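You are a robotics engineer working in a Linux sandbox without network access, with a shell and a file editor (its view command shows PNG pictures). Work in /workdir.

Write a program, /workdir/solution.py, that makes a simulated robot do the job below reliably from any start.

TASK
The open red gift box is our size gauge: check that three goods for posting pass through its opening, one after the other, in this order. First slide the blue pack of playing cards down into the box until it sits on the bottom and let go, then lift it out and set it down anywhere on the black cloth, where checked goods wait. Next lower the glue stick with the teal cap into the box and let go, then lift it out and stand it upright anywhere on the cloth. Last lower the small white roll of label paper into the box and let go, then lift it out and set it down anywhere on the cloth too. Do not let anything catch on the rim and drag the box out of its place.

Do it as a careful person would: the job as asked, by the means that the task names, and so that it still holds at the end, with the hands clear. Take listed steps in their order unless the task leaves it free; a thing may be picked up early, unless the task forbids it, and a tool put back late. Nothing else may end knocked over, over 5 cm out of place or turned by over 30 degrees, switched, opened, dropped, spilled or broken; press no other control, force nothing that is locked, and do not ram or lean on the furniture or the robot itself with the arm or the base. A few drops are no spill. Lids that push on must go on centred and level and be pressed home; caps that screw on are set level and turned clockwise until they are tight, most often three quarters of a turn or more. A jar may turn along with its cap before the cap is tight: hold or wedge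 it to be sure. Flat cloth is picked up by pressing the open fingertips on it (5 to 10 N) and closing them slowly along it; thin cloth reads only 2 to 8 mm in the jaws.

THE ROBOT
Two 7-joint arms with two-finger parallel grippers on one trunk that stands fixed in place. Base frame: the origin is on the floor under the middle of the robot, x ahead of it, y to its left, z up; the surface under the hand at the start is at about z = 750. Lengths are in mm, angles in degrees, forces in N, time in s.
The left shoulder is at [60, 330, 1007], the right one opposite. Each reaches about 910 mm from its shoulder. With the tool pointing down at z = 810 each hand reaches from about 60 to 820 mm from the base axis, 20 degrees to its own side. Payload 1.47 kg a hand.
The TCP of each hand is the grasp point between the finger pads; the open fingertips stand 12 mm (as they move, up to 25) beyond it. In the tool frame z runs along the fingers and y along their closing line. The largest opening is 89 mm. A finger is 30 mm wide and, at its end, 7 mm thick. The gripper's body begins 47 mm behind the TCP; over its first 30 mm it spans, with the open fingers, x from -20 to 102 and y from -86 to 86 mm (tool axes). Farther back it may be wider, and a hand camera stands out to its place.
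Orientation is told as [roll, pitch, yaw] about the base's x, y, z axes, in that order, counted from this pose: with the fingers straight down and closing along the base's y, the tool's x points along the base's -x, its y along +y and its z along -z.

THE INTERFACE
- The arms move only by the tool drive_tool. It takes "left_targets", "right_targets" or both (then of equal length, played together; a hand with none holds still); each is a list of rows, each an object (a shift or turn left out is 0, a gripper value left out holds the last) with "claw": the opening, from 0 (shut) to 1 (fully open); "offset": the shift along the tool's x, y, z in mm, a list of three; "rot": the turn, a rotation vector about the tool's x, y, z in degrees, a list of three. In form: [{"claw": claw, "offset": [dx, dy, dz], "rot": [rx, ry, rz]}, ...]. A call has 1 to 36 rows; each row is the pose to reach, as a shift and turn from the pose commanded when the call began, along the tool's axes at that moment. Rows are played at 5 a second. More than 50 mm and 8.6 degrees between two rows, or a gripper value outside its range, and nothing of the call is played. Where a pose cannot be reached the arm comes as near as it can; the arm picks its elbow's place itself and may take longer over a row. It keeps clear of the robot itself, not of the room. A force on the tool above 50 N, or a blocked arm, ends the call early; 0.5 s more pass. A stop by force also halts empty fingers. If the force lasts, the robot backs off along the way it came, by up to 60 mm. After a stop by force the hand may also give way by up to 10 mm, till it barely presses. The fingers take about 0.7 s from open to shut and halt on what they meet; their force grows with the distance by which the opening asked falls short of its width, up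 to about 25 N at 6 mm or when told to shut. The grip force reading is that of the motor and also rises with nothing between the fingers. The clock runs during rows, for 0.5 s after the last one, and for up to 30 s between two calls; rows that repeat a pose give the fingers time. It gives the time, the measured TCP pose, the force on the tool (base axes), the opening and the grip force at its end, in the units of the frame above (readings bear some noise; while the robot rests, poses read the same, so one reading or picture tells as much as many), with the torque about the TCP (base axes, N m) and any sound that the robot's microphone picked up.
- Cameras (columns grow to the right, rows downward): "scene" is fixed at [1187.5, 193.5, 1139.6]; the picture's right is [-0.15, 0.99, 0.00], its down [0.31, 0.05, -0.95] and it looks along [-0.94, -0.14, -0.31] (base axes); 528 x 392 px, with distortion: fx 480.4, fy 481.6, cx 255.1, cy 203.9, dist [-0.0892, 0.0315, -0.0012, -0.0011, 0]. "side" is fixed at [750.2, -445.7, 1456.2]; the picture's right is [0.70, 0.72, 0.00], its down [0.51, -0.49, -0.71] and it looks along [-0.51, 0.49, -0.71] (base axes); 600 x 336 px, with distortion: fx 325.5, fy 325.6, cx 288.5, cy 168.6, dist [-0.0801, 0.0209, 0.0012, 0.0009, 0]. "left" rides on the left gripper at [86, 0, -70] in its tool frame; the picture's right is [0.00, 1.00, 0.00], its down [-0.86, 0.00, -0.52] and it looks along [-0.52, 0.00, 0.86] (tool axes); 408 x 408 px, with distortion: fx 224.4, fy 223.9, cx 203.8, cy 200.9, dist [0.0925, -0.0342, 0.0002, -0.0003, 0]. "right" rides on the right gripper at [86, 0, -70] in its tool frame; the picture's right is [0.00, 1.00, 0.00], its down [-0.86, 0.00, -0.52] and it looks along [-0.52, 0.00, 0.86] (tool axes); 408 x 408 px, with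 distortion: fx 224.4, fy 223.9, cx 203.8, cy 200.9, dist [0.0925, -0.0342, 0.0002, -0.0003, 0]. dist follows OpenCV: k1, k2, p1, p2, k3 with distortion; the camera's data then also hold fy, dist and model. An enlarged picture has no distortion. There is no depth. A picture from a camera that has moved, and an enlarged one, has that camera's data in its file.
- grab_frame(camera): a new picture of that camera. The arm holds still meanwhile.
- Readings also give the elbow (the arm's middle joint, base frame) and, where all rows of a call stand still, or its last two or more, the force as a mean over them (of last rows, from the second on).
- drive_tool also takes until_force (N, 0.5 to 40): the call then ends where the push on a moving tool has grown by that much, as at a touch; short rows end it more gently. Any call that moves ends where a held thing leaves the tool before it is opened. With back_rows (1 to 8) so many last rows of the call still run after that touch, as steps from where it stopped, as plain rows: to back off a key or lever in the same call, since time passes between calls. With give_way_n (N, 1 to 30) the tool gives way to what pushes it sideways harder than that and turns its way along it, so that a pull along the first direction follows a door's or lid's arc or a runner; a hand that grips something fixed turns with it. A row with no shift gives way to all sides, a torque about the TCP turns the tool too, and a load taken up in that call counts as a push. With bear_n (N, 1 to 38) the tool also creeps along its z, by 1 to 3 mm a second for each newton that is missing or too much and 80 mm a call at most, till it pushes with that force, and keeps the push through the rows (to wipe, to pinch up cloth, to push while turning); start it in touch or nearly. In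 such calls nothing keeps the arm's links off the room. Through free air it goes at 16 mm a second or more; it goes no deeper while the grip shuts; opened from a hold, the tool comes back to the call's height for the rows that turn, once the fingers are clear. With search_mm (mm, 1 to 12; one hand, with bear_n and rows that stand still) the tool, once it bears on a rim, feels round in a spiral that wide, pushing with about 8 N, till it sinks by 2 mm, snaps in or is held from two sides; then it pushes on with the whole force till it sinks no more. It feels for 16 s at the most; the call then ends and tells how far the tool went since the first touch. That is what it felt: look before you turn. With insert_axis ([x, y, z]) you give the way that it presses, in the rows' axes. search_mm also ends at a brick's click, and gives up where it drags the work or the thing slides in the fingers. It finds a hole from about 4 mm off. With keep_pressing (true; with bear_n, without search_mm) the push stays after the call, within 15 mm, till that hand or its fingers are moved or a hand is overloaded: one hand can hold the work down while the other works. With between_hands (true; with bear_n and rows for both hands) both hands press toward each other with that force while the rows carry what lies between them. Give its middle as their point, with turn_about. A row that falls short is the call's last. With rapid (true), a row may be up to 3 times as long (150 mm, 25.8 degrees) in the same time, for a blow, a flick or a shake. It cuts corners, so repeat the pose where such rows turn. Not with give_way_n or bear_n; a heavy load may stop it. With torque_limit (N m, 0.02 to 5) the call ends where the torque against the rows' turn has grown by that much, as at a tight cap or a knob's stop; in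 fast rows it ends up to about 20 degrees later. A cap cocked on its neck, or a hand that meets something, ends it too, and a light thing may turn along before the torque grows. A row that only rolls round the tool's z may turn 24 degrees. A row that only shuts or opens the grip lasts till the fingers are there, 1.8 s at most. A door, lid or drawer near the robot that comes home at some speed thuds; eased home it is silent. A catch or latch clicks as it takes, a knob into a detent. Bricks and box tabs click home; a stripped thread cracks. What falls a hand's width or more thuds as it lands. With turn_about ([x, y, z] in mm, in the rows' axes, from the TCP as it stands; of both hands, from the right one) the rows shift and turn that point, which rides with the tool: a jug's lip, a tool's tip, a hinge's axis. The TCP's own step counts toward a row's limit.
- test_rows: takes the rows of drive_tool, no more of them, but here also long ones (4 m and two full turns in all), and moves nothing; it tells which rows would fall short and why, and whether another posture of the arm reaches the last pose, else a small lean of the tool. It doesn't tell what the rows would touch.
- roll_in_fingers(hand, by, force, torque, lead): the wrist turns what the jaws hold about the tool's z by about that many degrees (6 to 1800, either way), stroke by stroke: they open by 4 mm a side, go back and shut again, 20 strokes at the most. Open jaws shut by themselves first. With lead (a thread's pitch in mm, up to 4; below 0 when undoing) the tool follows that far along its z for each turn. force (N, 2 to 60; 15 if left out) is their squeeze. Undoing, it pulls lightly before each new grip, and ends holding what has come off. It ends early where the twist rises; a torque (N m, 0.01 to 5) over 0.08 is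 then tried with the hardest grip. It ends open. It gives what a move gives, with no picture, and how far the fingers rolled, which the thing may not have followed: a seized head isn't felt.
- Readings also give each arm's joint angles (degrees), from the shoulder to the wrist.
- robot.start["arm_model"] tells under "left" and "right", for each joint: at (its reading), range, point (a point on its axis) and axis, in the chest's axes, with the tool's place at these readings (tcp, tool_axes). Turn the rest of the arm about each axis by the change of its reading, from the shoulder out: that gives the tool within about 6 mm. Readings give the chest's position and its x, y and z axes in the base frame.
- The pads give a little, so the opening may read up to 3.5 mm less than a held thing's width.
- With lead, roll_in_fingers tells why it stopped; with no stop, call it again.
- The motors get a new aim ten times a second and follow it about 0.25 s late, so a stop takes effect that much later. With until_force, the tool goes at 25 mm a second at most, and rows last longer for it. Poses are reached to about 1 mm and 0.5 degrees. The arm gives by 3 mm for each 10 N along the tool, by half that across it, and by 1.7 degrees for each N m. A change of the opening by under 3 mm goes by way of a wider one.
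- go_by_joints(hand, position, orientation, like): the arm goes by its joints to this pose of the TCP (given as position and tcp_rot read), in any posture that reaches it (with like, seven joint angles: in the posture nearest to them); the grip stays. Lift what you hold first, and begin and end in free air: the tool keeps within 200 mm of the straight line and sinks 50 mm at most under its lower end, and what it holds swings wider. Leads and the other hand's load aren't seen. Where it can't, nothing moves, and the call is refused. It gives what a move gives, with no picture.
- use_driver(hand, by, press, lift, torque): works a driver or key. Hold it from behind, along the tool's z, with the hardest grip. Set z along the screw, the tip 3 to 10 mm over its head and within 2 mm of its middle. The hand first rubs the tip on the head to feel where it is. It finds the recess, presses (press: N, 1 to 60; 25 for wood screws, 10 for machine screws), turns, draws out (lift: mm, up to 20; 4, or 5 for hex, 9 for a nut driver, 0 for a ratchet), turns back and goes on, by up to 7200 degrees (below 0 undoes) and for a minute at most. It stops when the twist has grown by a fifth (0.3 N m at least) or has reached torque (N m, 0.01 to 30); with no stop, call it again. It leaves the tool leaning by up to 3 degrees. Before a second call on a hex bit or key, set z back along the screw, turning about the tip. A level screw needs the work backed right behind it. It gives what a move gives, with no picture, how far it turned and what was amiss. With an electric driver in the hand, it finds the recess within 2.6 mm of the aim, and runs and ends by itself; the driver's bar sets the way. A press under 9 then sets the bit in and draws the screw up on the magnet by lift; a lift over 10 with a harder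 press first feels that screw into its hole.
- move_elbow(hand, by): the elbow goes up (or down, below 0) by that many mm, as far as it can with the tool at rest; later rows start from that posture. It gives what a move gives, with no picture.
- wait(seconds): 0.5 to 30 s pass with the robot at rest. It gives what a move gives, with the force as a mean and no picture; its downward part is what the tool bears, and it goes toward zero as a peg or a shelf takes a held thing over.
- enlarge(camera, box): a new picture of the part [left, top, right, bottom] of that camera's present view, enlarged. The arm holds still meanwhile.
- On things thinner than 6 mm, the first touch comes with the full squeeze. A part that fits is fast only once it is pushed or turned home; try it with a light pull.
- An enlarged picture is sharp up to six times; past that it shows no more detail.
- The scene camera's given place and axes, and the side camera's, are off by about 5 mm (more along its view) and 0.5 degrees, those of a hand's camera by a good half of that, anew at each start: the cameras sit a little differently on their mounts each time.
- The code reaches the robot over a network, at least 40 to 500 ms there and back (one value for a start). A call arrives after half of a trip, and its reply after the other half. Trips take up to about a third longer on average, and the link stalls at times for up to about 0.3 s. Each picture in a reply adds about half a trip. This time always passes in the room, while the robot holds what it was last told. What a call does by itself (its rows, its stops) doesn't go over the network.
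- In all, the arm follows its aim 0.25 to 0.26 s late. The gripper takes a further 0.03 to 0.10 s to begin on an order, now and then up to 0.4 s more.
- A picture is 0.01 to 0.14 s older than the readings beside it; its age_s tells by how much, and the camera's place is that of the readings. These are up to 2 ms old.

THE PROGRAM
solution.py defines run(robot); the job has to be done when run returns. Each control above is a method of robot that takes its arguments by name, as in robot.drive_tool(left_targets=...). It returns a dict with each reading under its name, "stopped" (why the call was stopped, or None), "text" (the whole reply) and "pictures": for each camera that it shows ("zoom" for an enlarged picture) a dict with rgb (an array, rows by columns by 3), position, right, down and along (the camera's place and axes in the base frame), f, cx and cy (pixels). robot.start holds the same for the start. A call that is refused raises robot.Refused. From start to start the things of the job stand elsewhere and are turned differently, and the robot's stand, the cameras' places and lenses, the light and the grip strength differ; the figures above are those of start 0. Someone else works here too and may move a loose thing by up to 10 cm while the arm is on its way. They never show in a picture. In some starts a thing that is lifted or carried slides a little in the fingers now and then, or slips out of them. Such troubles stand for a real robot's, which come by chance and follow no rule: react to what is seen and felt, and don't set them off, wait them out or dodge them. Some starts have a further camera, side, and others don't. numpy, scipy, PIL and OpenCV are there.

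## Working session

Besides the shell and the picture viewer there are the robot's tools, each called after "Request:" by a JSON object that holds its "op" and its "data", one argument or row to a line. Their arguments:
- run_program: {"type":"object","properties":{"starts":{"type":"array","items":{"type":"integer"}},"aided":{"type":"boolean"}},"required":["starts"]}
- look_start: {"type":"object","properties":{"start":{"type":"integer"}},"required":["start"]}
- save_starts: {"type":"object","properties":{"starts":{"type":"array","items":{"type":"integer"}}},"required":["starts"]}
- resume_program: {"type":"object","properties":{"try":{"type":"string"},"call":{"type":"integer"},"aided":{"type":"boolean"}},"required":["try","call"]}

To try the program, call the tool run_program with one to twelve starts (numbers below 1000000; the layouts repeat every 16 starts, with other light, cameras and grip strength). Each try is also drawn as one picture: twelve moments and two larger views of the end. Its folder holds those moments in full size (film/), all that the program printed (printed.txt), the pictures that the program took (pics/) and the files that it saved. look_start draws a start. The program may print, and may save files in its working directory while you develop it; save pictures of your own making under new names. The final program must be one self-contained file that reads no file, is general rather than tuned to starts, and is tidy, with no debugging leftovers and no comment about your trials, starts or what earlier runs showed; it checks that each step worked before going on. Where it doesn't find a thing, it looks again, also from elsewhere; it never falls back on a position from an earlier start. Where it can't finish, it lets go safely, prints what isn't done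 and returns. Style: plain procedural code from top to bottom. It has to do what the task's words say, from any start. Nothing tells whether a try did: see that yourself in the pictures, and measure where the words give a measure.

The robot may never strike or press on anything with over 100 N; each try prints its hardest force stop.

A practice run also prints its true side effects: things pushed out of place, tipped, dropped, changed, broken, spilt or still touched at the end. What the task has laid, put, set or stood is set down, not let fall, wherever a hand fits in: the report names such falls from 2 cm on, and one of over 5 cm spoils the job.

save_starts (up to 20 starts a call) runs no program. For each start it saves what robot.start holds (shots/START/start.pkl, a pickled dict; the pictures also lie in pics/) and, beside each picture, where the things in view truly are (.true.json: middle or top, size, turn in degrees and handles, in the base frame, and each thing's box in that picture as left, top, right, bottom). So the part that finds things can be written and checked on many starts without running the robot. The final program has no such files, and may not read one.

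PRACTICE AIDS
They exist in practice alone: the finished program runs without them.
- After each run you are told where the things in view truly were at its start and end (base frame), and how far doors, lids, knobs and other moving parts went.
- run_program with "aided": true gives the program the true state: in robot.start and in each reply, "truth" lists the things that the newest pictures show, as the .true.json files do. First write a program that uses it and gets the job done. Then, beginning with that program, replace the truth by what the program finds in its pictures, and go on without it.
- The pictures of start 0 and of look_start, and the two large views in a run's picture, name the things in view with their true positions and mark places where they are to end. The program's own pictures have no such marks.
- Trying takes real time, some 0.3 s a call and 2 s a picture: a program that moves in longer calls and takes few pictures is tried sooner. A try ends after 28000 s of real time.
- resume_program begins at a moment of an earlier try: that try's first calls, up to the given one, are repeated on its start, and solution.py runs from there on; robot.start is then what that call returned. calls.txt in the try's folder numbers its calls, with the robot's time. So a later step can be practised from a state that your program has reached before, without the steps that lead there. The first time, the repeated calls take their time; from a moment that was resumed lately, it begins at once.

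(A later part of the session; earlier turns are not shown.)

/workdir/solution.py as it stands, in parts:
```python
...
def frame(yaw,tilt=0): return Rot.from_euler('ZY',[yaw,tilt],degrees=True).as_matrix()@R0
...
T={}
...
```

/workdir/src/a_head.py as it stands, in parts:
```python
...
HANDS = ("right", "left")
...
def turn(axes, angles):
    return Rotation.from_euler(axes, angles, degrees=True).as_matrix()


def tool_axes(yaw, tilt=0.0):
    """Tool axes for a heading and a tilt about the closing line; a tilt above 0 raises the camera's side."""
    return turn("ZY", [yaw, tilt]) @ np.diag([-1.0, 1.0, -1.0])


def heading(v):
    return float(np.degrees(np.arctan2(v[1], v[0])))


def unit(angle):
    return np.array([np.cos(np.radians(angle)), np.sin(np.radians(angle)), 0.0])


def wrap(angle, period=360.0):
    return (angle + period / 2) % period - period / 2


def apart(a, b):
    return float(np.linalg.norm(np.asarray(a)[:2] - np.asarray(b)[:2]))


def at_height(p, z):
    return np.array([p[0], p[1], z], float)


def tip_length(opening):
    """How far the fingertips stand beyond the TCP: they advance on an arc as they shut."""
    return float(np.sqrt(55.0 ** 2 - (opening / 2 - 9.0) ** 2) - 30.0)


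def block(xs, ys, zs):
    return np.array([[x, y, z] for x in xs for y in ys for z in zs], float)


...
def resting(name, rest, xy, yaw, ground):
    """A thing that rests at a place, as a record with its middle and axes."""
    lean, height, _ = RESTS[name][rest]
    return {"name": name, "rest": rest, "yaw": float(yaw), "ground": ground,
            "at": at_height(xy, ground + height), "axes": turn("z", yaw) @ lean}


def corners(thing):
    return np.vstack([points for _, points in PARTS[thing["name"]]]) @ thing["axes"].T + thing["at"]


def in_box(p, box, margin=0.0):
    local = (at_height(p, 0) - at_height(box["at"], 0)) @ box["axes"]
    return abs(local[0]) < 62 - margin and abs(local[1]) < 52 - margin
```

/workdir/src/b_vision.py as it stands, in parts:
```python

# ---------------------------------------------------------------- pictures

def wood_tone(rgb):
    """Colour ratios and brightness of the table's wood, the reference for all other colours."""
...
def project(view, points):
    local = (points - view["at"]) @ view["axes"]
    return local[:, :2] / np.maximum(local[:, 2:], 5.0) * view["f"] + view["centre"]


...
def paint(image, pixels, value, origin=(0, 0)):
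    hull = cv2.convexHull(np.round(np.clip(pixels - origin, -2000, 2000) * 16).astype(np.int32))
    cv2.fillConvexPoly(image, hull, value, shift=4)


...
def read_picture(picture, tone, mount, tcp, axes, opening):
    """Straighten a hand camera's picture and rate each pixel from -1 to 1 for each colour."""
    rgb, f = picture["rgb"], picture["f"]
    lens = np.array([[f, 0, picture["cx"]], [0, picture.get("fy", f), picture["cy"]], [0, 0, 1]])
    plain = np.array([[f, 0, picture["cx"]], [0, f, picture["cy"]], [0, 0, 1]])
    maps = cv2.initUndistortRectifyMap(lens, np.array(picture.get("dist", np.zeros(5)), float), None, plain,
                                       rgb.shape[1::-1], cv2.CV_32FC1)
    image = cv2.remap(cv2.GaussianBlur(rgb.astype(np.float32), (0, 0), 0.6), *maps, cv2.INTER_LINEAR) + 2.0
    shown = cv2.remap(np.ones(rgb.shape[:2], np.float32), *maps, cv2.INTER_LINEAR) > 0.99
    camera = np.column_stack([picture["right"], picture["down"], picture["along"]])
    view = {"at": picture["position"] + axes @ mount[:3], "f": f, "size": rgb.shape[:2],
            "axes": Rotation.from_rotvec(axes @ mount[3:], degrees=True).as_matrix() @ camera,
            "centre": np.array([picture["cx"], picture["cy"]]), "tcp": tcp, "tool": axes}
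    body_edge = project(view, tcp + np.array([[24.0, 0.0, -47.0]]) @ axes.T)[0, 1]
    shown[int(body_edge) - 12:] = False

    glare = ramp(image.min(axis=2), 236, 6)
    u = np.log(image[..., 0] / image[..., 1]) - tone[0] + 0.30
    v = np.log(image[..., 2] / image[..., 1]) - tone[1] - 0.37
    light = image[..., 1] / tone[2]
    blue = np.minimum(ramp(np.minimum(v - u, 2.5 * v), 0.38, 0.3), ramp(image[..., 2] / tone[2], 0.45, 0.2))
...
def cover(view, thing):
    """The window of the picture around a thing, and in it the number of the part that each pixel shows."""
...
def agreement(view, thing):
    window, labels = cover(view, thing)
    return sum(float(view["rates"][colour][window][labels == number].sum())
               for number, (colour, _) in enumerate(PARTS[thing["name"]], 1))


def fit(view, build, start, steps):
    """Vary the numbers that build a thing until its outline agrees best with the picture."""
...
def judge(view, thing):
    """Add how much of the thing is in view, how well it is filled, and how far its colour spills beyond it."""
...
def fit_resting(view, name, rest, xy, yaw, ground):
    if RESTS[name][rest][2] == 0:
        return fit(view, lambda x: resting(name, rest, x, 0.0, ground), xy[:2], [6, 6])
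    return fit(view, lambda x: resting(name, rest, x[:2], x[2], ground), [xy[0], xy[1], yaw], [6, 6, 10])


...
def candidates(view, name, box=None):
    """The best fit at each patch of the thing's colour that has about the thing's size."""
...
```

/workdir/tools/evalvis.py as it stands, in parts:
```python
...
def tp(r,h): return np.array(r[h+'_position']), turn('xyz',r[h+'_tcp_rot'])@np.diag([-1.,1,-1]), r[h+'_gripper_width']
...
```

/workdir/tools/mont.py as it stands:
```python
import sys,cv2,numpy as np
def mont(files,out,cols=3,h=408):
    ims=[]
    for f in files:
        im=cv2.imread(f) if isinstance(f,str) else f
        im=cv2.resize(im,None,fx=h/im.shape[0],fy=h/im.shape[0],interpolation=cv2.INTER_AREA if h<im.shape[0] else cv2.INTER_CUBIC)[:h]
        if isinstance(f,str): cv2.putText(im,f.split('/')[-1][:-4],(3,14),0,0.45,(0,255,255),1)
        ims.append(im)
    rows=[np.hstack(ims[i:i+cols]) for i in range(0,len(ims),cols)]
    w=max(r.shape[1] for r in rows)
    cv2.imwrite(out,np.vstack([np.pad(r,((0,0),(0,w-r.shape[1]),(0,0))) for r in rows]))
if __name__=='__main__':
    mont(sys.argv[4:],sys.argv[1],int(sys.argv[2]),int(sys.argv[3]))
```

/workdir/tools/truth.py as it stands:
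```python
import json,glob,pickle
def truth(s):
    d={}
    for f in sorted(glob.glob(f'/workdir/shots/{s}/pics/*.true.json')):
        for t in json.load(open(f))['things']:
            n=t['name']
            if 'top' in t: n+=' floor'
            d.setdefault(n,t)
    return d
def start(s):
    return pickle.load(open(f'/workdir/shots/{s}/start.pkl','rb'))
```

View /workdir/out/a.png

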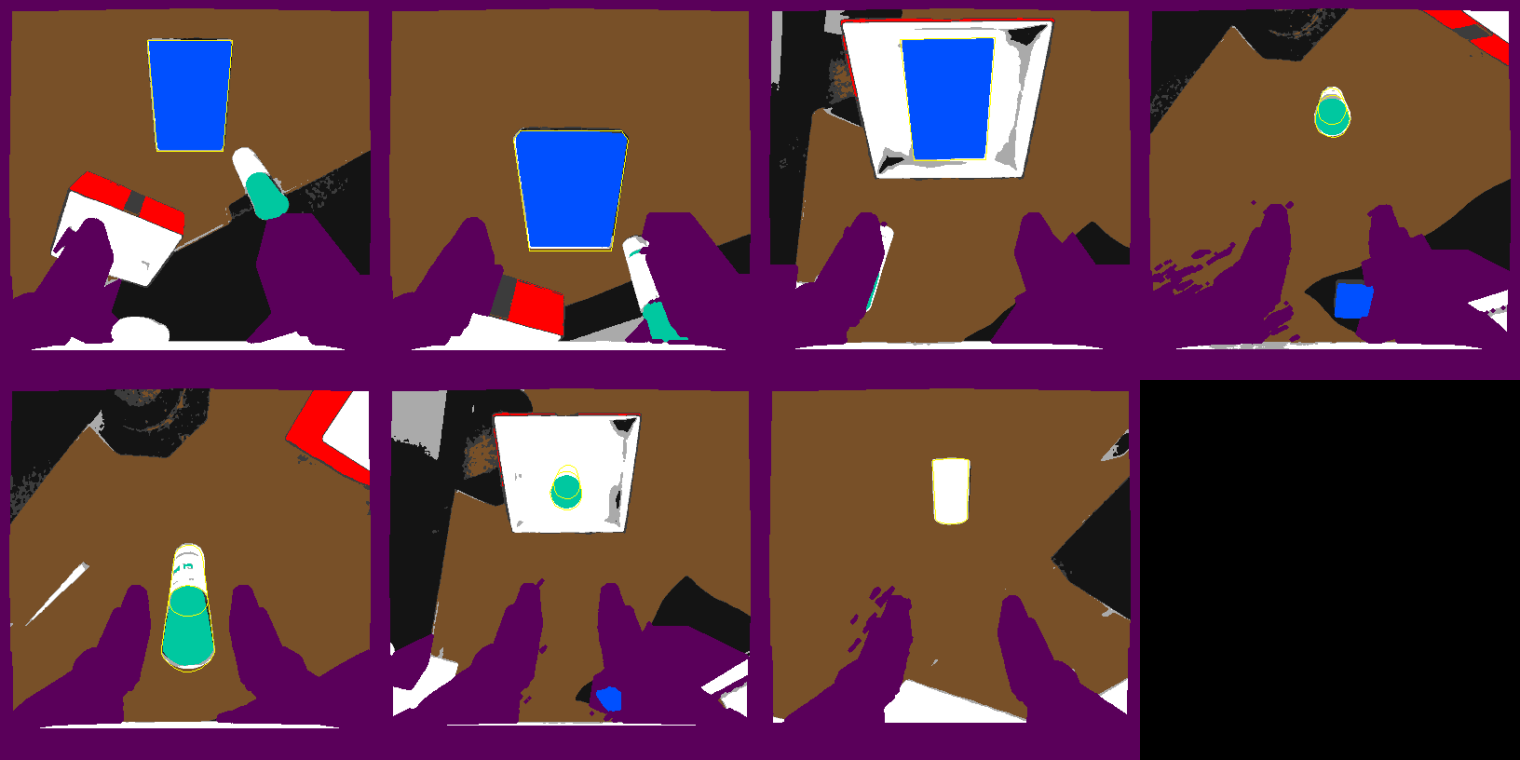

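```bash
cd /workdir; cat > src/c_motion.py <<'E'

# ---------------------------------------------------------------- moving

class Setback(Exception):
    """A step did not work out; the job looks again and tries anew."""


def other(hand):
    return "left" if hand == "right" else "right"


def tool_pose(state, hand):
    now = state["now"]
    return np.array(now[hand + "_position"], float), turn("xyz", now[hand + "_tcp_rot"]) @ tool_axes(0)


def yaw_and_tilt(axes):
    return heading(axes[:, 1]) - 90, float(np.degrees(np.arctan2(axes[2, 0], -axes[2, 2])))


def opening_of(state, hand):
    return float(state["now"][hand + "_gripper_width"])


def bearing(hand, p):
    return heading(np.asarray(p)[:2] - SHOULDER[hand])


def wrist_turn(hand, p, yaw):
    """The hand's turn against its arm, 0 to 360; the last joint has its ends at both ends of that span."""
    return (yaw - bearing(hand, p)) % 360


def reaches(hand, p):
    return REACH[0] <= apart(p, SHOULDER[hand]) <= REACH[1] and apart(p, SHOULDER[other(hand)]) > 260 and p[0] > 170


def arc(hand, a, b, share):
    """A point on the way from a to b, which curves round the shoulder."""
    radius = (1 - share) * apart(a, SHOULDER[hand]) + share * apart(b, SHOULDER[hand])
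    angle = (1 - share) * bearing(hand, a) + share * bearing(hand, b)
    return at_height(SHOULDER[hand], (1 - share) * a[2] + share * b[2]) + radius * unit(angle)


def drive(state, hand, rows, **options):
    """Play rows, and notice when a held thing is gone afterwards."""
    state["now"] = state["robot"].drive_tool(**{hand + "_targets": rows}, **options)
    held = state["held"]
    if held and held["hand"] == hand and opening_of(state, hand) < held["width"] - 12:
        state["held"] = None
        tcp = tool_pose(state, hand)[0]
        old = state["things"][held["name"]]
        state["things"][held["name"]] = dict(resting(held["name"], old["rest"], tcp, old["yaw"], TABLE), unsure=True)
        raise Setback(WORDS[held["name"]] + " slipped out of the fingers")
    return state["now"]["stopped"]


def move(state, hand, goal, yaw=None, tilt=0.0, opening=None, pace=46.0, touch=None):
    """Go to a pose at up to pace mm a row. With touch, stop at that force; tells whether it was stopped."""
    start, axes = tool_pose(state, hand)
    yaw0, tilt0 = yaw_and_tilt(axes)
    yaw = yaw0 if yaw is None else yaw
    swing = wrist_turn(hand, goal, yaw) - wrist_turn(hand, start, yaw0) + bearing(hand, goal) - bearing(hand, start)
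    if abs(wrap(yaw - yaw0)) < 8 and apart(start, goal) < 30:
        swing = wrap(yaw - yaw0)
    length = 16 * max(np.linalg.norm(arc(hand, start, goal, s + 1 / 16) - arc(hand, start, goal, s)) for s in (0, 15 / 16))
    count = max(1, int(np.ceil(max(length / pace, np.hypot(swing, tilt - tilt0) / 8.0))))
    speeds = np.ones(count) if touch else np.r_[1 / 3, 2 / 3, np.ones(max(count - 2, 0)), 0.6, 0.3, 0.1, 0.0]
    shares = np.cumsum(speeds) / speeds.sum()
    for part in np.array_split(shares, int(np.ceil(len(shares) / 36))):
        here, axes = tool_pose(state, hand)
        rows = []
        for share in part:
            wanted = tool_axes(yaw0 + swing * share, tilt0 + (tilt - tilt0) * share)
            row = {"offset": (axes.T @ (arc(hand, start, goal, share) - here)).tolist(),
                   "rot": Rotation.from_matrix(axes.T @ wanted).as_rotvec(degrees=True).tolist()}
            if opening is not None:
                row["claw"] = min(1.0, opening / FULL_OPEN)
            rows.append(row)
        stopped = drive(state, hand, rows, **({"until_force": touch} if touch else {}))
        if stopped and touch:
            return True
        if stopped:
            raise Setback("the arm was stopped on its way: " + stopped)
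    here, axes = tool_pose(state, hand)
    if np.linalg.norm(here - goal) > 12 or abs(wrap(yaw_and_tilt(axes)[0] - yaw)) > 6:
        raise Setback("the " + hand + " arm fell short of a pose")
    return False


def move_exactly(state, hand, goal, yaw, tilt=0.0):
    for _ in range(3):
        here, axes = tool_pose(state, hand)
        if np.linalg.norm(here - goal) < 1.2 and abs(wrap(yaw_and_tilt(axes)[0] - yaw)) < 0.7:
            return
        move(state, hand, goal, yaw, tilt)


def rise(state, hand, z):
    here, axes = tool_pose(state, hand)
    if here[2] < z - 3:
        move(state, hand, at_height(here, z), *yaw_and_tilt(axes), pace=30.0)


def set_fingers(state, hand, opening):
    drive(state, hand, [{"claw": min(1.0, opening / FULL_OPEN)}] * 2)


def passing_height(state, hand, goal):
    """The lowest TCP height at which the fingers and their load pass over all that stands along the way."""
    here = tool_pose(state, hand)[0]
    way = np.array([arc(hand, here, goal, share)[:2] for share in np.linspace(0, 1, 25)])
    points = obstacles(state)
    near = np.linalg.norm(points[:, None, :2] - way, axis=2).min(axis=1) < 85
    top = max([RIM] + points[near, 2].tolist())
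    if state["held"]:
        return top + 20 + corners(state["held"])[:, 2].max()
    return max(top, TABLE + 97) + 45


def travel(state, hand, goal, yaw, tilt=0.0, opening=None):
    """Up, across and down to a pose in free air, with the other arm out of the way."""
    if state["active"] != hand:
        park(state, other(hand))
        state["active"] = hand
    safe = passing_height(state, hand, goal)
    rise(state, hand, safe)
    move(state, hand, at_height(goal, max(goal[2], safe)), yaw, tilt, opening)
    if goal[2] < safe - 3:
        move(state, hand, goal, yaw, tilt)


def park(state, hand):
    spot = np.array([280.0, np.sign(SHOULDER[hand][1]) * 560, TABLE + 290])
    here, axes = tool_pose(state, hand)
    if np.linalg.norm(here - spot) > 30:
        twist = np.clip(wrist_turn(hand, here, yaw_and_tilt(axes)[0]), 70, 290)
        rise(state, hand, TABLE + 210)
        move(state, hand, spot, bearing(hand, spot) + twist)

E
cat > src/d_world.py <<'E'

# ---------------------------------------------------------------- what is where

CELL = 5.0
GRID = np.stack(np.meshgrid(np.arange(100, 1000, CELL), np.arange(-800, 800, CELL), indexing="ij"), axis=-1)
UNSEEN, WOOD, DARK, CLUTTER = range(4)


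def cell_of(p):
    index = np.round((np.asarray(p)[..., :2] - GRID[0, 0]) / CELL).astype(int)
    return tuple(np.moveaxis(np.clip(index, 0, np.array(GRID.shape[:2]) - 1), -1, 0))


def carried(state, view):
    """The held thing as it stands in the room."""
    held = state["held"]
    return dict(held, at=view["tcp"] + view["tool"] @ held["at"], axes=view["tool"] @ held["axes"])


def silhouette(view, things, grow):
    mask = np.zeros(view["size"], np.uint8)
    for thing in things:
        if ((corners(thing) - view["at"]) @ view["axes"][:, 2]).min() > 10:
            paint(mask, project(view, corners(thing)), 1)
    return ndimage.binary_dilation(mask, iterations=grow)


def map_surface(state, view, things):
    """Enter in the table's map what this view shows as bare wood, dark cloth or something else."""
    kinds = np.where(view["dark"], DARK, np.where(view["wood"], WOOD, CLUTTER)).astype(np.uint8)
    kinds = cv2.medianBlur(kinds, 5)
    kinds[~view["open"] | silhouette(view, things, 8)] = UNSEEN
    points = np.c_[GRID.reshape(-1, 2), np.full(GRID[..., 0].size, TABLE)]
    pixels = np.round(project(view, points)).astype(int)
    steep = np.linalg.norm(points[:, :2] - view["at"][:2], axis=1) < 1.4 * (view["at"][2] - TABLE)
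    valid = steep & np.all((pixels >= 0) & (pixels < view["size"][::-1]), axis=1)
    seen = np.zeros(len(points), np.uint8)
    seen[valid] = kinds[pixels[valid, 1], pixels[valid, 0]]
    seen = seen.reshape(GRID.shape[:2])
    state["map"][seen != UNSEEN] = seen[seen != UNSEEN]


def cloth_depth(state):
    """For each cell of the map, how far it lies inside the free part of the cloth."""
    dark = ndimage.binary_closing((state["map"] == DARK) & (GRID[..., 0] > 280))
    labels, count = ndimage.label(ndimage.binary_opening(dark, iterations=3))
    sizes = np.bincount(labels.ravel())[1:] * CELL ** 2
    if count == 0 or sizes.max() < 20000:
        return np.zeros(dark.shape)
    return ndimage.distance_transform_edt(labels == 1 + sizes.argmax()) * CELL


def plausible(thing):
    return thing["seen"] > 0.6 and thing["fill"] > 0.5 and thing["spill"] < 0.35


def recognise(state, view, name):
    """The thing in this view, or None. Its last known place is tried first."""
    known, box = state["things"].get(name), state["things"].get("box")
    options = []
    if known and judge(view, dict(known))["seen"] > 0.5:
        ground = FLOOR if name != "box" and box and in_box(known["at"], box) else TABLE
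        again = fit_resting(view, name, known["rest"], known["at"], known["yaw"], ground)
        options.append(dict(again, score=again["score"] * 1.15))
    options += [thing for thing in candidates(view, name, box) if thing["seen"] > 0.75]
    if name == "roll" and box:
        options = [thing for thing in options if not in_box(thing["at"], box, -15)]
    options = [thing for thing in options if plausible(thing)]
    if known and not known.get("lost"):
        options = [thing for thing in options if apart(thing["at"], known["at"]) < 250]
    if name == "roll" and not options and known and box and apart(known["at"], box["at"]) < 160:
        return roll_in_box(view, box)
    if not options:
        return None
    return max(options, key=lambda thing: thing["score"] * np.sum((thing["at"] - view["at"]) ** 2))


def take_in(state, hand, picture):
    """Update the things and the map from a hand camera's picture; gives the view and the names seen in it."""
    tone = wood_tone(picture["rgb"])
    if hand not in state["tone"]:
        state["tone"][hand] = tone if tone is not None else np.array([0.30, -0.38, 95.0])
    view = read_picture(picture, state["tone"][hand], state["mount"].get(hand, np.zeros(3)),
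                        *tool_pose(state, hand), opening_of(state, hand))
    shapes, seen = [], set()
    if state["held"]:
        measure_hold(state, view)
        shapes.append(carried(state, view))
        hide(view, silhouette(view, shapes, 5))
    for name in ("box",) + GOODS:
        if state["held"] and state["held"]["name"] == name:
            continue
        if name == "roll" and "glue" in seen:
            hide(view, silhouette(view, [state["things"]["glue"]], 3))
        thing = recognise(state, view, name)
        if thing:
            state["things"][name] = thing
            seen.add(name)
        if name in state["things"]:
            shapes.append(state["things"][name])
    map_surface(state, view, shapes)
    return view, seen


def look(state, hand):
    return take_in(state, hand, state["robot"].grab_frame(camera=hand)["pictures"][hand])[1]


def measure_hold(state, view):
    """Follow how the held thing has slid or swung between the fingers."""
    held = state["held"]

    def build(x):
        return dict(held, at=view["tcp"] + view["tool"] @ (held["at"] + x[:3]),
                    axes=view["tool"] @ turn("y", x[3]) @ held["axes"])

    if held["name"] == "roll":
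        return
    thing = fit(view, build, [0, 0, 0, 0], [4, 2, 4, 5])
    if thing["fill"] > 0.6:
        held["at"] = view["tool"].T @ (thing["at"] - view["tcp"]) * [1, 0, 1]
        held["axes"] = view["tool"].T @ thing["axes"]


def look_from_above(state, hand, p, yaw, height=150.0, opening=None):
    """Put the hand's camera nearly straight over a place and look."""
    spot = at_height(p, TABLE + height) + (35 + 0.13 * height) * unit(yaw)
    limit = REACH[1] + 10 - max(0.0, height - 150) * 0.3
    radius = np.clip(apart(spot, SHOULDER[hand]), REACH[0], limit)
    spot = at_height(SHOULDER[hand], spot[2]) + radius * unit(bearing(hand, spot))
    twist = np.clip(wrist_turn(hand, spot, yaw), 20, 340)
    travel(state, hand, spot, bearing(hand, spot) + twist, opening=opening)
    return look(state, hand)


def lookouts(state, near):
    """Places from which to search the table: round the last known place first, then everywhere."""
    hands = [state["held"]["hand"]] if state["held"] else sorted(HANDS, key=lambda hand: hand != state["active"])
    if near is not None:
        hand = next((hand for hand in hands if apart(near, SHOULDER[hand]) < REACH[1] + 60), hands[0])
        twists = sorted((90, 180, 270), key=lambda twist: abs(twist - present_twist(state, hand)))
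        for twist in twists:
            yield hand, near, bearing(hand, near) + twist
    for hand in hands:
        inward = -np.sign(SHOULDER[hand][1])
        for angle, radius in ((45, 400), (40, 620), (5, 620), (5, 380), (-35, 380), (-25, 620)):
            yield hand, at_height(SHOULDER[hand], 0) + radius * unit(inward * angle), inward * angle + 180


def present_twist(state, hand):
    here, axes = tool_pose(state, hand)
    return wrist_turn(hand, here, yaw_and_tilt(axes)[0])


def search(state, name):
    known = state["things"].get(name)
    for count, (hand, p, yaw) in enumerate(lookouts(state, known["at"] if known else None)):
        if known and count == 3:
            known["lost"] = True
        if name in look_from_above(state, hand, p, yaw, 260.0):
            return
    raise Setback(WORDS[name] + " is not to be found")


def survey_cloth(state):
    """Look at the cloth from above, searching for it first if need be."""
    for hand, p, yaw in lookouts(state, None):
        if cloth_depth(state).any():
            break
        look_from_above(state, hand, p, yaw, 260.0)
    if not cloth_depth(state).any():
        raise Setback("the black cloth is not to be found")
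    middle = GRID[cloth_depth(state) > 0].mean(axis=0)
    hand = state["held"]["hand"] if state["held"] else min(HANDS, key=lambda hand: apart(middle, SHOULDER[hand]))
    twist = 335 if present_twist(state, hand) > 180 else 25
    look_from_above(state, hand, middle - [70, 0], bearing(hand, middle) + twist, 270.0)


def calibrate(state, hand, name):
    """Find how the hand's camera sits on its mount: seen from two opposite sides, a thing must be at one place."""
    if reaches(hand, state["things"]["box"]["at"]):
        name = "box"
    twists = (270, 90) if present_twist(state, hand) > 180 else (90, 270)
    places, axes = [], []
    for twist in twists:
        p = state["things"][name]["at"]
        if name not in look_from_above(state, hand, p, bearing(hand, p) + twist, 175.0):
            search(state, name)
            return
        places.append(state["things"][name]["at"])
        axes.append(tool_pose(state, hand)[1][:2, :2])
    error = np.linalg.solve(axes[0] - axes[1], (places[0] - places[1])[:2])
    if np.linalg.norm(error) < 9:
        state["mount"][hand] = -np.append(error, 0.0)
        state["things"][name]["at"] = places[1] - np.append(axes[1] @ error, 0.0)

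E
cat > src/e_plan.py <<'E'

# ---------------------------------------------------------------- room for the hand

SIZES = {"cards": (66.0, 92.0, 19.0), "glue": (24.7, 24.7, 97.0), "roll": (31.0, 31.0, 52.0)}


def outline(polygon, top):
    edges = zip(polygon, np.roll(polygon, -1, axis=0))
    points = np.vstack([np.linspace(a, b, int(apart(a, b) / 4) + 2) for a, b in edges])
    return np.c_[points, np.full(len(points), top)]


def footprint(thing):
    return cv2.convexHull(corners(thing)[:, :2].astype(np.float32))[:, 0].astype(float)


def obstacles(state, without=()):
    """Points (x, y, height of the top) on the outlines of everything that stands on the table."""
    clutter = ndimage.binary_opening(state["map"] == CLUTTER, iterations=2) & (GRID[..., 0] > 280)
    edge = GRID[clutter & ~ndimage.binary_erosion(clutter)]
    points = [np.c_[edge, np.full(len(edge), TABLE + 75)]]
    for name, thing in state["things"].items():
        if name in without or (state["held"] and state["held"]["name"] == name):
            continue
        points.append(outline(footprint(thing), corners(thing)[:, 2].max()))
        if name == "box":
            inner = np.array([[62, 52, 0], [-62, 52, 0], [-62, -52, 0], [62, -52, 0]]) @ thing["axes"].T + thing["at"]
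            points.append(outline(inner[:, :2], RIM))
    return np.vstack(points)


def clearance(points, tcp, yaw, opening, load=None):
    """The least sideways gap between the obstacles and a hand that points down, with its load."""
    tip, inner = tip_length(opening), opening / 2
    parts = [(-15, 15, inner, inner + 8.5, tip), (-15, 15, inner, inner + 14.5, tip - 24),
             (-18, 18, 0, inner + 32, tip - 43), (-22, 102, 0, 86, -47), (-70, 102, 0, 86, -77)]
    if load:
        low, high = corners(load).min(axis=0), corners(load).max(axis=0)
        parts.append((low[0], high[0], 0, high[1], high[2]))
    local = (points - tcp) @ tool_axes(yaw)
    gap = 100.0
    for x0, x1, y0, y1, depth in parts:
        x, y, _ = local[local[:, 2] < depth + 2].T
        dx, dy = np.maximum(x0 - x, x - x1), np.maximum(y0 - np.abs(y), np.abs(y) - y1)
        distances = np.hypot(np.maximum(dx, 0), np.maximum(dy, 0)) + np.minimum(np.maximum(dx, dy), 0)
        gap = min(gap, distances.min(initial=gap))
    return gap


def strain(state, hand, p, yaw):
    """A cost for turning the hand far, and most of all for turning it near the ends of its last joint."""
    twist = wrist_turn(hand, p, yaw)
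    return 0.004 * abs(twist - present_twist(state, hand)) + 0.25 * max(0.0, abs(twist - 180) - 140)


def ways_to_grip(thing):
    """Headings of the hand that close on the thing from above, with its width there and a cost."""
    name, size = thing["name"], SIZES[thing["name"]]
    if thing["rest"] == "upright":
        return [(yaw, size[0], 0.0) for yaw in range(0, 360, 15)]
    level = [k for k in range(3) if abs(thing["axes"][2, k]) < 0.5 and size[k] < 70]
    return [(heading(thing["axes"][:, k]) + side, size[k], 2.0 if name == "roll" and k == 2 else 0.0)
            for k in level for side in (-90, 90)]


def plan_grip(state, hand, thing, points):
    """The best grip on a thing for this hand, or None if the fingers have no room."""
    if not reaches(hand, thing["at"]):
        return None
    tips = max(thing["ground"] + 2.5, corners(thing)[:, 2].max() - 48)
    points = points[np.linalg.norm(points[:, :2] - thing["at"][:2], axis=1) < 170]
    grips = []
    for yaw, width, cost in ways_to_grip(thing):
        if abs(wrist_turn(hand, thing["at"], yaw) - 180) > 165:
            continue
        tcp = at_height(thing["at"], tips + tip_length(width))
        for play in (12.0, 8.0, 5.5, 3.5):
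            opening = min(FULL_OPEN, width + 2 * play)
            gap = clearance(points, tcp, yaw, opening)
            value = min(gap, play) + 0.1 * min(gap, 25) - cost - strain(state, hand, tcp, yaw)
            if gap > 2:
                grips.append({"tcp": tcp, "yaw": yaw, "width": width, "opening": opening, "value": value})
    return max(grips, key=lambda grip: grip["value"], default=None)


def hold_from(thing, tcp, axes):
    """The thing in the tool's frame."""
    return dict(thing, at=axes.T @ (thing["at"] - tcp), axes=axes.T @ thing["axes"])


def landing(hold, xy, yaw, ground, tilt=0.0):
    """The TCP at which the held thing has its middle over xy and just touches the ground."""
    axes = tool_axes(yaw, tilt)
    return at_height(np.asarray(xy)[:2] - (axes @ hold["at"])[:2], ground - (corners(hold) @ axes.T)[:, 2].min())


def spots(state, hand, hold, goal):
    """Places for the goal (box, cloth or table), each with its ground, a value and the hand's headings there."""
    things = state["things"]
    if goal == "box":
        return [(things["box"]["at"][:2], FLOOR, 0.0, things["box"]["yaw"] + np.arange(0, 360, 90))]
    radius = np.linalg.norm((corners(hold) - hold["at"])[:, :2], axis=1).max()
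    depth = cloth_depth(state)
    if goal == "cloth":
        value = np.where(depth > radius + 12, 0.3 * np.minimum(depth, max(radius + 25, 75)), -np.inf)
        value -= 0.02 * np.linalg.norm(GRID - SHOULDER[hand], axis=-1)
    else:
        # Bare wood between the things and the cloth is certain to be table top.
        span = np.vstack([GRID[depth > 0], state["trodden"]]).astype(np.float32)
        inside = np.zeros(depth.shape, np.uint8)
        paint(inside, (span - GRID[0, 0])[:, ::-1] / CELL, 1)
        room = ndimage.distance_transform_edt(ndimage.binary_closing(state["map"] == WOOD, iterations=2)) * CELL
        value = np.where((room > radius + 15) & (inside > 0), 0.2 * np.minimum(room, radius + 50), -np.inf)
        value -= 0.03 * np.max([np.linalg.norm(GRID - SHOULDER[each], axis=-1) for each in HANDS], axis=0)
    for name, thing in things.items():
        if name != hold["name"]:
            gap = np.linalg.norm(GRID - thing["at"][:2], axis=-1) - radius - {"box": 86, "cards": 57}.get(name, 30)
            value = np.where(gap > 10, value + 0.25 * np.minimum(gap, 70), -np.inf)
    found = []
    for index in np.argsort(-value, axis=None)[:np.isfinite(value).sum()]:
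        xy = GRID.reshape(-1, 2)[index]
        usable = all(reaches(each, xy) for each in (HANDS if goal == "shared" else (hand,)))
        if usable and all(apart(xy, spot[0]) > 25 for spot in found):
            found.append((xy, TABLE + (2.0 if goal == "cloth" else 0.0), value.flat[index],
                          bearing(hand, xy) + np.arange(45, 330, 30)))
        if len(found) == 12:
            break
    return found


def plan_landing(state, hand, hold, goal):
    """The best place and heading at which this hand can set the thing down, or None."""
    points = obstacles(state, without=(hold["name"],))
    landings = []
    for xy, ground, value, yaws in spots(state, hand, hold, goal):
        near = points[np.linalg.norm(points[:, :2] - xy, axis=1) < 190]
        for yaw in yaws:
            tcp = landing(hold, xy, yaw, ground)
            if not reaches(hand, xy) or abs(wrist_turn(hand, tcp, yaw) - 180) > 165:
                continue
            gap = clearance(near, tcp, yaw, hold["width"] + 12, hold)
            if gap > (2 if goal == "box" else 10):
                landings.append({"xy": xy, "ground": ground, "yaw": yaw,
                                 "value": value + 0.4 * min(gap, 30) - strain(state, hand, tcp, yaw)})
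    return max(landings, key=lambda place: place["value"], default=None)


def plan_transfer(state, name, goal):
    """Which hand takes the thing and where to: the goal, or else a place on the table that both hands reach."""
    thing = state["things"][name]
    points = obstacles(state, without=(name,))
    plans = []
    for hand in HANDS:
        grip = plan_grip(state, hand, thing, points)
        if grip is None:
            continue
        hold = dict(hold_from(thing, grip["tcp"], tool_axes(grip["yaw"])), width=grip["width"])
        for target, worth in ((goal, 100.0), ("shared", 0.0)):
            if plan_landing(state, hand, hold, target):
                value = worth + min(grip["value"], 6) + 2 * (hand == state["active"]) - 0.01 * apart(thing["at"], SHOULDER[hand])
                plans.append((value, hand, target))
                break
    return max(plans)[1:] if plans else (None, None)

E
cat > src/f_job.py <<'E'

# ---------------------------------------------------------------- taking and setting down

def pick_up(state, hand, name):
    """Look at the thing closely, grip it and lift it. Tells False if it has to be planned anew."""
    def grip_now():
        return plan_grip(state, hand, state["things"][name], obstacles(state, without=(name,)))

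    before, grip = state["things"][name], grip_now()
    if name not in look_from_above(state, hand, before["at"], grip["yaw"], opening=grip["opening"]):
        search(state, name)
        return False
    thing, grip = state["things"][name], grip_now()
    if grip is None or thing["rest"] != before["rest"] or apart(thing["at"], before["at"]) > 20:
        return False

    top = max(corners(thing)[:, 2].max(), RIM if thing["ground"] == FLOOR else TABLE)
    above = at_height(grip["tcp"], top + 32 + tip_length(grip["opening"]))
    travel(state, hand, at_height(above, max(above[2], TABLE + 142)), grip["yaw"], opening=grip["opening"])
    seen = look(state, hand)
    if name not in seen or apart(state["things"][name]["at"], thing["at"]) > 7:
        return False
    if clearance(obstacles(state, without=(name,)), grip["tcp"], grip["yaw"], grip["opening"]) < 0:
        return False
    move_exactly(state, hand, above - [0, 0, 20], grip["yaw"])
    if move(state, hand, grip["tcp"], grip["yaw"], pace=5.0, touch=4.0):
        if tool_pose(state, hand)[0][2] > grip["tcp"][2] + 4:
            raise Setback("the fingers met something above " + WORDS[name])

    set_fingers(state, hand, 0.0)
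    width = opening_of(state, hand)
    if abs(width - grip["width"]) > 4.5:
        set_fingers(state, hand, grip["opening"])
        raise Setback("the fingers closed to %.0f mm on %s" % (width, WORDS[name]))
    hold = hold_from(thing, at_height(tool_pose(state, hand)[0], tool_pose(state, hand)[0][2]), tool_axes(grip["yaw"]))
    state["held"] = dict(hold, at=hold["at"] * [1, 0, 1], hand=hand, width=width)
    return True


def lower_to_touch(state, hand, tcp, yaw, tilt=0.0):
    """Lower gently until the load bears; tells how far above the expected height that was."""
    touched = move(state, hand, tcp + [0, 0, 6], yaw, tilt, pace=5.0, touch=3.0)
    touched = touched or move(state, hand, tcp - [0, 0, 8], yaw, tilt, pace=1.5, touch=2.5)
    return tool_pose(state, hand)[0][2] - tcp[2] if touched else None


def let_go(state, hand, ground, play=7.0):
    held, (tcp, axes) = state["held"], tool_pose(state, hand)
    state["held"] = None
    set_fingers(state, hand, held["width"] + 2 * play)
    direction = axes @ held["axes"] @ RESTS[held["name"]][held["rest"]][0].T
    state["things"][held["name"]] = resting(held["name"], held["rest"], tcp + axes @ held["at"],
                                            heading(direction[:, 0]), ground)
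    if opening_of(state, hand) < held["width"] + 4:
        set_fingers(state, hand, held["width"] + 2 * play)
    rise(state, hand, TABLE + 150)


def set_down(state, hand, goal):
    """Carry the held thing to the goal, check the place once more from above it, lower the thing and let go."""
    held = state["held"]
    for _ in range(6):
        place = plan_landing(state, hand, held, goal)
        if place is None:
            raise Setback("there is no room for " + WORDS[held["name"]])
        tcp = landing(held, place["xy"], place["yaw"], place["ground"])
        box = state["things"]["box"]
        travel(state, hand, at_height(tcp, tcp[2] - place["ground"] + RIM + 20), place["yaw"])
        seen = look(state, hand)
        if goal == "box":
            if "box" not in seen:
                search(state, "box")
                continue
            moved = state["things"]["box"]
            twist = wrap(moved["yaw"] - box["yaw"], 180)
            if apart(moved["at"], box["at"]) > 8 or abs(twist) > 4:
                continue
            place.update(xy=moved["at"][:2], yaw=place["yaw"] + twist)
        elif goal == "cloth" and cloth_depth(state)[cell_of(place["xy"])] < 25:
            continue
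        tcp = landing(held, place["xy"], place["yaw"], place["ground"])
        if clearance(obstacles(state), tcp, place["yaw"], held["width"] + 12, held) < 1:
            continue
        move_exactly(state, hand, at_height(tcp, tcp[2] - place["ground"] + RIM + 10), place["yaw"])
        early = lower_to_touch(state, hand, tcp, place["yaw"])
        if early is not None and early < 14:
            let_go(state, hand, place["ground"], 7.0 if goal == "box" else 10.0)
            return
    raise Setback(WORDS[held["name"]] + " could not be lowered into its place")


def put_away_safely(state):
    """Set down whatever is held on a free place, and lift the hand clear."""
    if state["held"]:
        hand = state["held"]["hand"]
        set_down(state, hand, "table")
    for hand in HANDS:
        rise(state, hand, TABLE + 150)


def rests_at(state, name, goal):
    thing = state["things"][name]
    if goal == "box":
        return in_box(thing["at"], state["things"]["box"], 10)
    if goal == "cloth":
        on_cloth = (cloth_depth(state)[cell_of(footprint(thing))] > 0).all()
        return bool(on_cloth) and (name != "glue" or thing["rest"] == "upright")
    return True


def bring(state, name, goal):
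    """Bring a thing to the box or the cloth, through whatever setbacks. Tells whether it got there."""
    for _ in range(16):
        try:
            for needed in ("box", name):
                if needed not in state["things"] or state["things"][needed].get("unsure"):
                    search(state, needed)
            hand, target = plan_transfer(state, name, goal)
            if hand is None:
                raise Setback("no hand can take " + WORDS[name])
            if hand not in state["mount"]:
                calibrate(state, hand, name)
                continue
            if not pick_up(state, hand, name):
                continue
            state["trodden"].append(state["things"][name]["at"][:2])
            set_down(state, hand, target)
            yaw = yaw_and_tilt(tool_pose(state, hand)[1])[0]
            if name not in look_from_above(state, hand, state["things"][name]["at"], yaw):
                search(state, name)
            if target == goal and rests_at(state, name, goal):
                return True
        except Setback as setback:
            print("Setback:", setback)
            put_away_safely(state)
    return False


# ---------------------------------------------------------------- the job

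def run(robot):
    state = {"robot": robot, "now": robot.start, "things": {}, "held": None, "active": None, "mount": {}, "tone": {},
             "map": np.full(GRID.shape[:2], UNSEEN, np.uint8), "trodden": []}
    for hand in HANDS:
        take_in(state, hand, robot.start["pictures"][hand])
    survey_cloth(state)
    for name in ("box",) + GOODS:
        if name not in state["things"]:
            search(state, name)
        state["trodden"].append(state["things"][name]["at"][:2])
    for name in GOODS:
        for goal in ("box", "cloth"):
            if not bring(state, name, goal):
                print("Not done:", name, goal)
                return
    for hand in HANDS:
        rise(state, hand, TABLE + 220)
    print("Done")
E
python3 - <<'E'
s=open('/workdir/src/b_vision.py').read()
s=s.replace('''    view = {"at": picture["position"] + axes @ mount[:3], "f": f, "size": rgb.shape[:2],
            "axes": Rotation.from_rotvec(axes @ mount[3:], degrees=True).as_matrix() @ camera,
''','''    view = {"at": picture["position"] + axes @ mount, "axes": camera, "f": f, "size": rgb.shape[:2],
''')
s+='''
def hide(view, mask):
    view["shown"] = view["shown"] & ~mask
    for rate in view["rates"].values():
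        rate[mask] = 0


def roll_in_box(view, box):
    """The white roll on the box's white bottom shows only as a bright patch edged by its own shadow."""
    bottom = np.zeros(view["size"], np.uint8)
    paint(bottom, project(view, block((-62, 62), (-52, 52), (21,)) @ box["axes"].T + box["at"]), 1)
    inside = ndimage.binary_erosion(bottom, iterations=3) & view["shown"]
    if judge(view, dict(box))["seen"] < 0.8 or apart(view["at"], box["at"]) > 0.75 * (view["at"][2] - RIM):
        return None
    blur = 4.5 * view["f"] / np.linalg.norm(box["at"] - view["at"])
    shade = np.log(view["light"])
    around = ndimage.gaussian_filter(shade * inside, blur) / np.maximum(ndimage.gaussian_filter(inside * 1.0, blur), 1e-3)
    edges = dict(view, rates={"paper": (np.clip((shade - around) / 0.06, -1, 1) * inside).astype(np.float32)})
    guesses = []
    for x in np.arange(-45, 46, 6):
        for y in np.arange(-36, 37, 6):
            xy = box["at"] + box["axes"] @ [x, y, 0]
            guesses += [resting("roll", "lying", xy, box["yaw"] + yaw, FLOOR) for yaw in range(0, 180, 30)]
            guesses.append(resting("roll", "upright", xy, 0, FLOOR))
    guesses = [guess for guess in guesses if np.all(np.abs((corners(guess) - box["at"]) @ box["axes"])[:, :2] < [66, 56])]
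    guesses.sort(key=lambda guess: -agreement(edges, guess))
    fits = [fit_resting(edges, "roll", guess["rest"], guess["at"], guess["yaw"], FLOOR) for guess in guesses[:5]]
    roll = max(fits, key=lambda thing: thing["score"])
    return roll if roll["fill"] > 0.5 and roll["spill"] < 0.35 else None

'''
open('/workdir/src/b_vision.py','w').write(s)
E
cat > src/z_dev.py <<'E'


# ======== development wrapper ========
import pickle as _pk, time as _time, traceback as _tb
_N={'cards':'pack of cards','glue':'glue stick','roll':'thermal label roll','box':'gift box'}
_LOG=[]; _T={}; _last={}
def _truth(r):
    out={}
    for t in r.get('truth',[]) or []:
        for k,n in _N.items():
            if t['name']==n and 'centre' in t: out[k]=t
    return out
class _Robot:
    def __init__(s,r): s.r=r; s.start=r.start; s.Refused=r.Refused; s.n=0; _last['truth']=_truth(r.start)
    def __getattr__(s,k):
        f=getattr(s.r,k)
        def g(**a):
            s.n+=1; r=f(**a)
            if k in('grab_frame','enlarge'): _last['truth']=_truth(r)
            if r.get('stopped') and 'as much as was asked' not in r['stopped']: print('   #%d STOP'%s.n,r.get('clock'),r['stopped'][:90])
            for kk,v in r.items():
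                if any(w in kk for w in('sound','heard','micro','short')): print('   #%d'%s.n,kk,v)
            return r
        return g
_take_in=take_in
def take_in(state,hand,picture):
    import copy
    snap={k:copy.deepcopy(v) for k,v in state.items() if k not in('robot','now')}
    snap['now']={k:v for k,v in state['now'].items() if k not in('pictures','truth','text')}
    t0=_time.process_time(); view,seen=_take_in(state,hand,picture); T=_last['truth']
    _LOG.append(dict(state=snap,hand=hand,pic=picture,truth=T,call=state['robot'].n))
    s='L%d #%d %.0fs %s %s w%.0f'%(len(_LOG)-1,state['robot'].n,state['now']['clock'],hand[0],np.round(view['tcp']).astype(int).tolist(),opening_of(state,hand))
    for n in sorted(seen):
        c=state['things'][n]; t=T.get(n)
        if t: s+=' | %s%s %.0f,%.0f'%(n,'' if c['rest']==list(RESTS[n])[0] else '/'+c['rest'],*(c['at']-t['centre'])[:2])+('' if c['rest']=='upright' else ' %.0f°'%wrap(c['yaw']-t['yaw'],180))
        else: s+=' | %s%s @%.0f,%.0f'%(n,'' if c['rest']==list(RESTS[n])[0] else '/'+c['rest'],*c['at'][:2])
    h=state['held']
    if h:
        pitch=(h['axes']@RESTS[h['name']][h['rest']][0].T)[:,2]
        s+=' || held %s x%.1f z%.1f p%.1f'%(h['name'],h['at'][0],h['at'][2],np.degrees(np.arctan2(pitch[0],-pitch[2])))
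        t=T.get(h['name'])
        if t: e=view['tool'].T@(np.array(t['centre'])-view['tcp']); s+=' (true x%.1f z%.1f t%s)'%(e[0],e[2],t['tilt'])
    print(s)
    for n,t in T.items():
        if n in _T and not(h and h['name']==n) and _T[n][1] and apart(t['centre'],_T[n][0]['centre'])>4: print('   MOVED',n,_T[n][0]['centre'],'->',t['centre'],t['yaw'],t['tilt'])
        _T[n]=(t,not(h and h['name']==n))
    if h and h['name'] in _T: _T[h['name']]=(_T[h['name']][0],False)
    return view,seen
def _wrap(name,show=True):
    f=globals()[name]
    def g(state,*a,**k):
        r=f(state,*a,**k)
        print('  ',name,[x for x in a if isinstance(x,str)],'->',(round(r,1) if isinstance(r,float) else r), np.round(state['mount'].get(a[0],0),1) if name=='calibrate' else '')
        return r
    globals()[name]=g
for _n in ('plan_transfer','calibrate','pick_up','lower_to_touch','search','bring'): _wrap(_n)
_move=move; _E=[]
def move(state,hand,goal,*a,**k):
    r=_move(state,hand,goal,*a,**k)
    if not r:
        e=np.linalg.norm(tool_pose(state,hand)[0]-goal); _E.append(e)
        J=state['now'][hand+'_joint angles']
        if e>3.5 or abs(J[6])>168 or state['now'][hand+'_elbow'][2]<1050: print('   #%d move err %.1f'%(state['robot'].n,e),np.round(goal),J)
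    return r
_run=run
def run(robot):
    try: _run(_Robot(robot))
    except Exception: _tb.print_exc(); print(_tb.format_exc())
    finally:
        print('move err rms %.1f max %.1f'%(np.sqrt(np.mean(np.square(_E))),max(_E)))
        _pk.dump(_LOG,open('log.pkl','wb'))
        for _ in range(14): print('.'*200)
E
cat > build.sh <<'E'
cd /workdir; cat src/[a-f]_*.py > solution.py; if [ "$1" = dev ]; then cat src/z_dev.py >> solution.py; fi; python3 -m py_compile solution.py
E
sed -i "/for _ in range(14): print/d" src/z_dev.py
sh build.sh dev; python3 - <<'E'
import sys; sys.path.insert(0,'/workdir/tools')
from truth import *
import time
exec(''.join(open(f'/workdir/src/{f}.py').read() for f in 'a_head b_vision c_motion d_world e_plan f_job'.split()))
N={'cards':'pack of cards','glue':'glue stick','roll':'thermal label roll','box':'gift box'}
for s in range(16):
    st=start(s); T=truth(s); t0=time.time()
    state = {"robot": None, "now": st, "things": {}, "held": None, "active": None, "mount": {}, "tone": {},"map": np.full(GRID.shape[:2], UNSEEN, np.uint8), "trodden": []}
    for h in HANDS: take_in(state,h,st['pictures'][h])
    state['trodden']=[t['at'][:2] for t in state['things'].values()]
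    print(s,{n:(t['rest'],int(apart(t['at'],T[N[n]]['centre']))) for n,t in state['things'].items()},cloth_depth(state).max().round(),[plan_transfer(state,n,'box') for n in GOODS if n in state['things'] and 'box' in state['things']],round(time.time()-t0,1))
E
```

```text
0 {'box': ('flat', 6), 'cards': ('flat', 6), 'glue': ('upright', 3), 'roll': ('lying', 5)} 118.0 [('right', 'box'), ('right', 'box'), ('left', 'box')] 0.4
1 {'cards': ('flat', 2), 'box': ('flat', 1), 'roll': ('lying', 1)} 118.0 [('right', 'shared'), ('left', 'shared')] 0.6
2 {'box': ('flat', 6), 'cards': ('flat', 5), 'glue': ('lying', 36), 'roll': ('lying', 4)} 114.0 [('right', 'box'), ('right', 'box'), (None, None)] 0.4
3 {'box': ('flat', 1), 'cards': ('flat', 2), 'glue': ('upright', 1)} 105.0 [('right', 'box'), ('right', 'box')] 0.5
4 {'cards': ('flat', 4), 'box': ('flat', 2), 'glue': ('lying', 648), 'roll': ('upright', 450)} 117.0 [(None, None), (None, None), (None, None)] 0.5
5 {'glue': ('upright', 2), 'box': ('flat', 3), 'roll': ('lying', 3)} 112.0 [('right', 'box'), ('left', 'shared')] 0.4
6 {'box': ('flat', 2), 'cards': ('flat', 1), 'glue': ('upright', 1), 'roll': ('upright', 478)} 103.0 [(None, None), ('right', 'box'), (None, None)] 0.5
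7 {'cards': ('flat', 3), 'glue': ('upright', 1), 'roll': ('lying', 886)} 117.0 [] 0.4
8 {'cards': ('flat', 1), 'glue': ('upright', 5), 'box': ('flat', 3), 'roll': ('lying', 3)} 117.0 [('right', 'shared'), ('right', 'shared'), ('right', 'shared')] 0.5
9 {'cards': ('flat', 4), 'glue': ('lying', 42), 'box': ('flat', 3), 'roll': ('lying', 2)} 110.0 [('right', 'shared'), ('right', 'shared'), ('left', 'shared')] 0.5
10 {'cards': ('flat', 1), 'glue': ('upright', 1), 'roll': ('lying', 391), 'box': ('flat', 2)} 112.0 [('right', 'shared'), ('right', 'shared'), (None, None)] 0.7
11 {'cards': ('flat', 4), 'box': ('flat', 3), 'glue': ('lying', 694), 'roll': ('lying', 2)} 113.0 [('right', 'shared'), (None, None), ('left', 'shared')] 0.5
12 {'cards': ('flat', 1), 'glue': ('upright', 1), 'box': ('flat', 3)} 117.0 [('right', 'shared'), ('right', 'box')] 0.4
13 {'box': ('flat', 2), 'cards': ('flat', 3), 'glue': ('upright', 5), 'roll': ('lying', 2)} 113.0 [('right', 'box'), ('right', 'box'), ('left', 'box')] 0.5
14 {'box': ('flat', 1), 'cards': ('flat', 0), 'glue': ('lying', 40)} 117.0 [('right', 'box'), ('right', 'box')] 0.4
15 {'box': ('flat', 1), 'cards': ('flat', 2), 'glue': ('upright', 8), 'roll': ('lying', 2)} 108.0 [('right', 'box'), ('right', 'box'), ('left', 'box')] 0.4
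```

```bash
cd /workdir; cat > tools/evalcand.py <<'E'
import sys; sys.path.insert(0,'tools')
from evalvis import *
from mont import mont
exec(open('src/c_motion.py').read()+open('src/d_world.py').read())
rows=[];crops=[]
def do(tag,pic,tone,pose,T):
    view=read_picture(pic,tone,np.zeros(3),*pose)
    for n in N:
        for c in candidates(view,n):
            if not(plausible(c) and c['seen']>0.75): continue
            t=T.get(n); ok=t is not None and apart(c['at'],t['centre'])<50
            w,l=cover(view,c); ins=l>0
            ring=ndimage.binary_dilation(ins,iterations=8)&~ndimage.binary_dilation(ins,iterations=3)&view['shown'][w]
            bare=(view['wood'][w]|view['dark'][w])[ring].mean()
            rows.append((n,ok,c['fill'],c['spill'],bare,c['seen'],tag,c['rest'],np.round(c['at'][:2]),(c['at']-view['at'])@view['axes'][:,2]))
            if not ok:
                x,y=project(view,c['at'][None])[0].astype(int); im=np.pad(pic['rgb'][:,:,::-1],((60,60),(60,60),(0,0)))[y+20:y+100,x+20:x+100].copy(); im=cv2.resize(im,(160,160)); cv2.putText(im,n+' '+tag,(2,14),0,0.45,(0,255,255),1); crops.append(im)
for s in range(16):
    st=start(s);T=truth(s)
    for h in HANDS: do(f'{s}{h[0]}',st['pictures'][h],wood_tone(st['pictures'][h]['rgb']),tp(st,h),{n:T[N[n]] for n in N})
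for n in N:
    a=np.array([r[2:6] for r in rows if r[0]==n and r[1]]); print(n,len(a),'true min',a.min(0).round(2),'max',a.max(0).round(2))
    for r in rows:
        if r[0]==n and not r[1]: print('   BAD',np.round(r[2:6],2),r[6:9],round(r[9]))
mont(crops[:24],'out/a.png',8,160)
E
python3 tools/evalcand.py
```

```text
cards 21 true min [0.8  0.   0.93 0.88] max [0.98 0.   1.   1.  ]
glue 15 true min [0.68 0.   0.99 0.84] max [0.99 0.   1.   1.  ]
   BAD [0.75 0.   0.15 1.  ] ('4l', 'lying', array([796.,  -3.])) 495
   BAD [0.7  0.   0.23 1.  ] ('7l', 'lying', array([776.,  49.])) 516
   BAD [0.75 0.   0.04 1.  ] ('11l', 'lying', array([802.,  78.])) 496
   BAD [0.56 0.   0.2  1.  ] ('13l', 'lying', array([773.,  57.])) 525
roll 11 true min [0.94 0.   0.97 0.86] max [1. 0. 1. 1.]
   BAD [0.94 0.27 0.59 1.  ] ('6r', 'upright', array([784., 201.])) 492
   BAD [1.   0.2  0.83 0.91] ('7r', 'lying', array([ 677., -644.])) 520
   BAD [1.   0.29 0.   1.  ] ('10r', 'lying', array([416.,  42.])) 349
   BAD [1.   0.08 0.63 0.8 ] ('11l', 'lying', array([ 764., -130.])) 474
box 22 true min [0.84 0.   0.97 0.77] max [0.89 0.   1.   1.  ]
```

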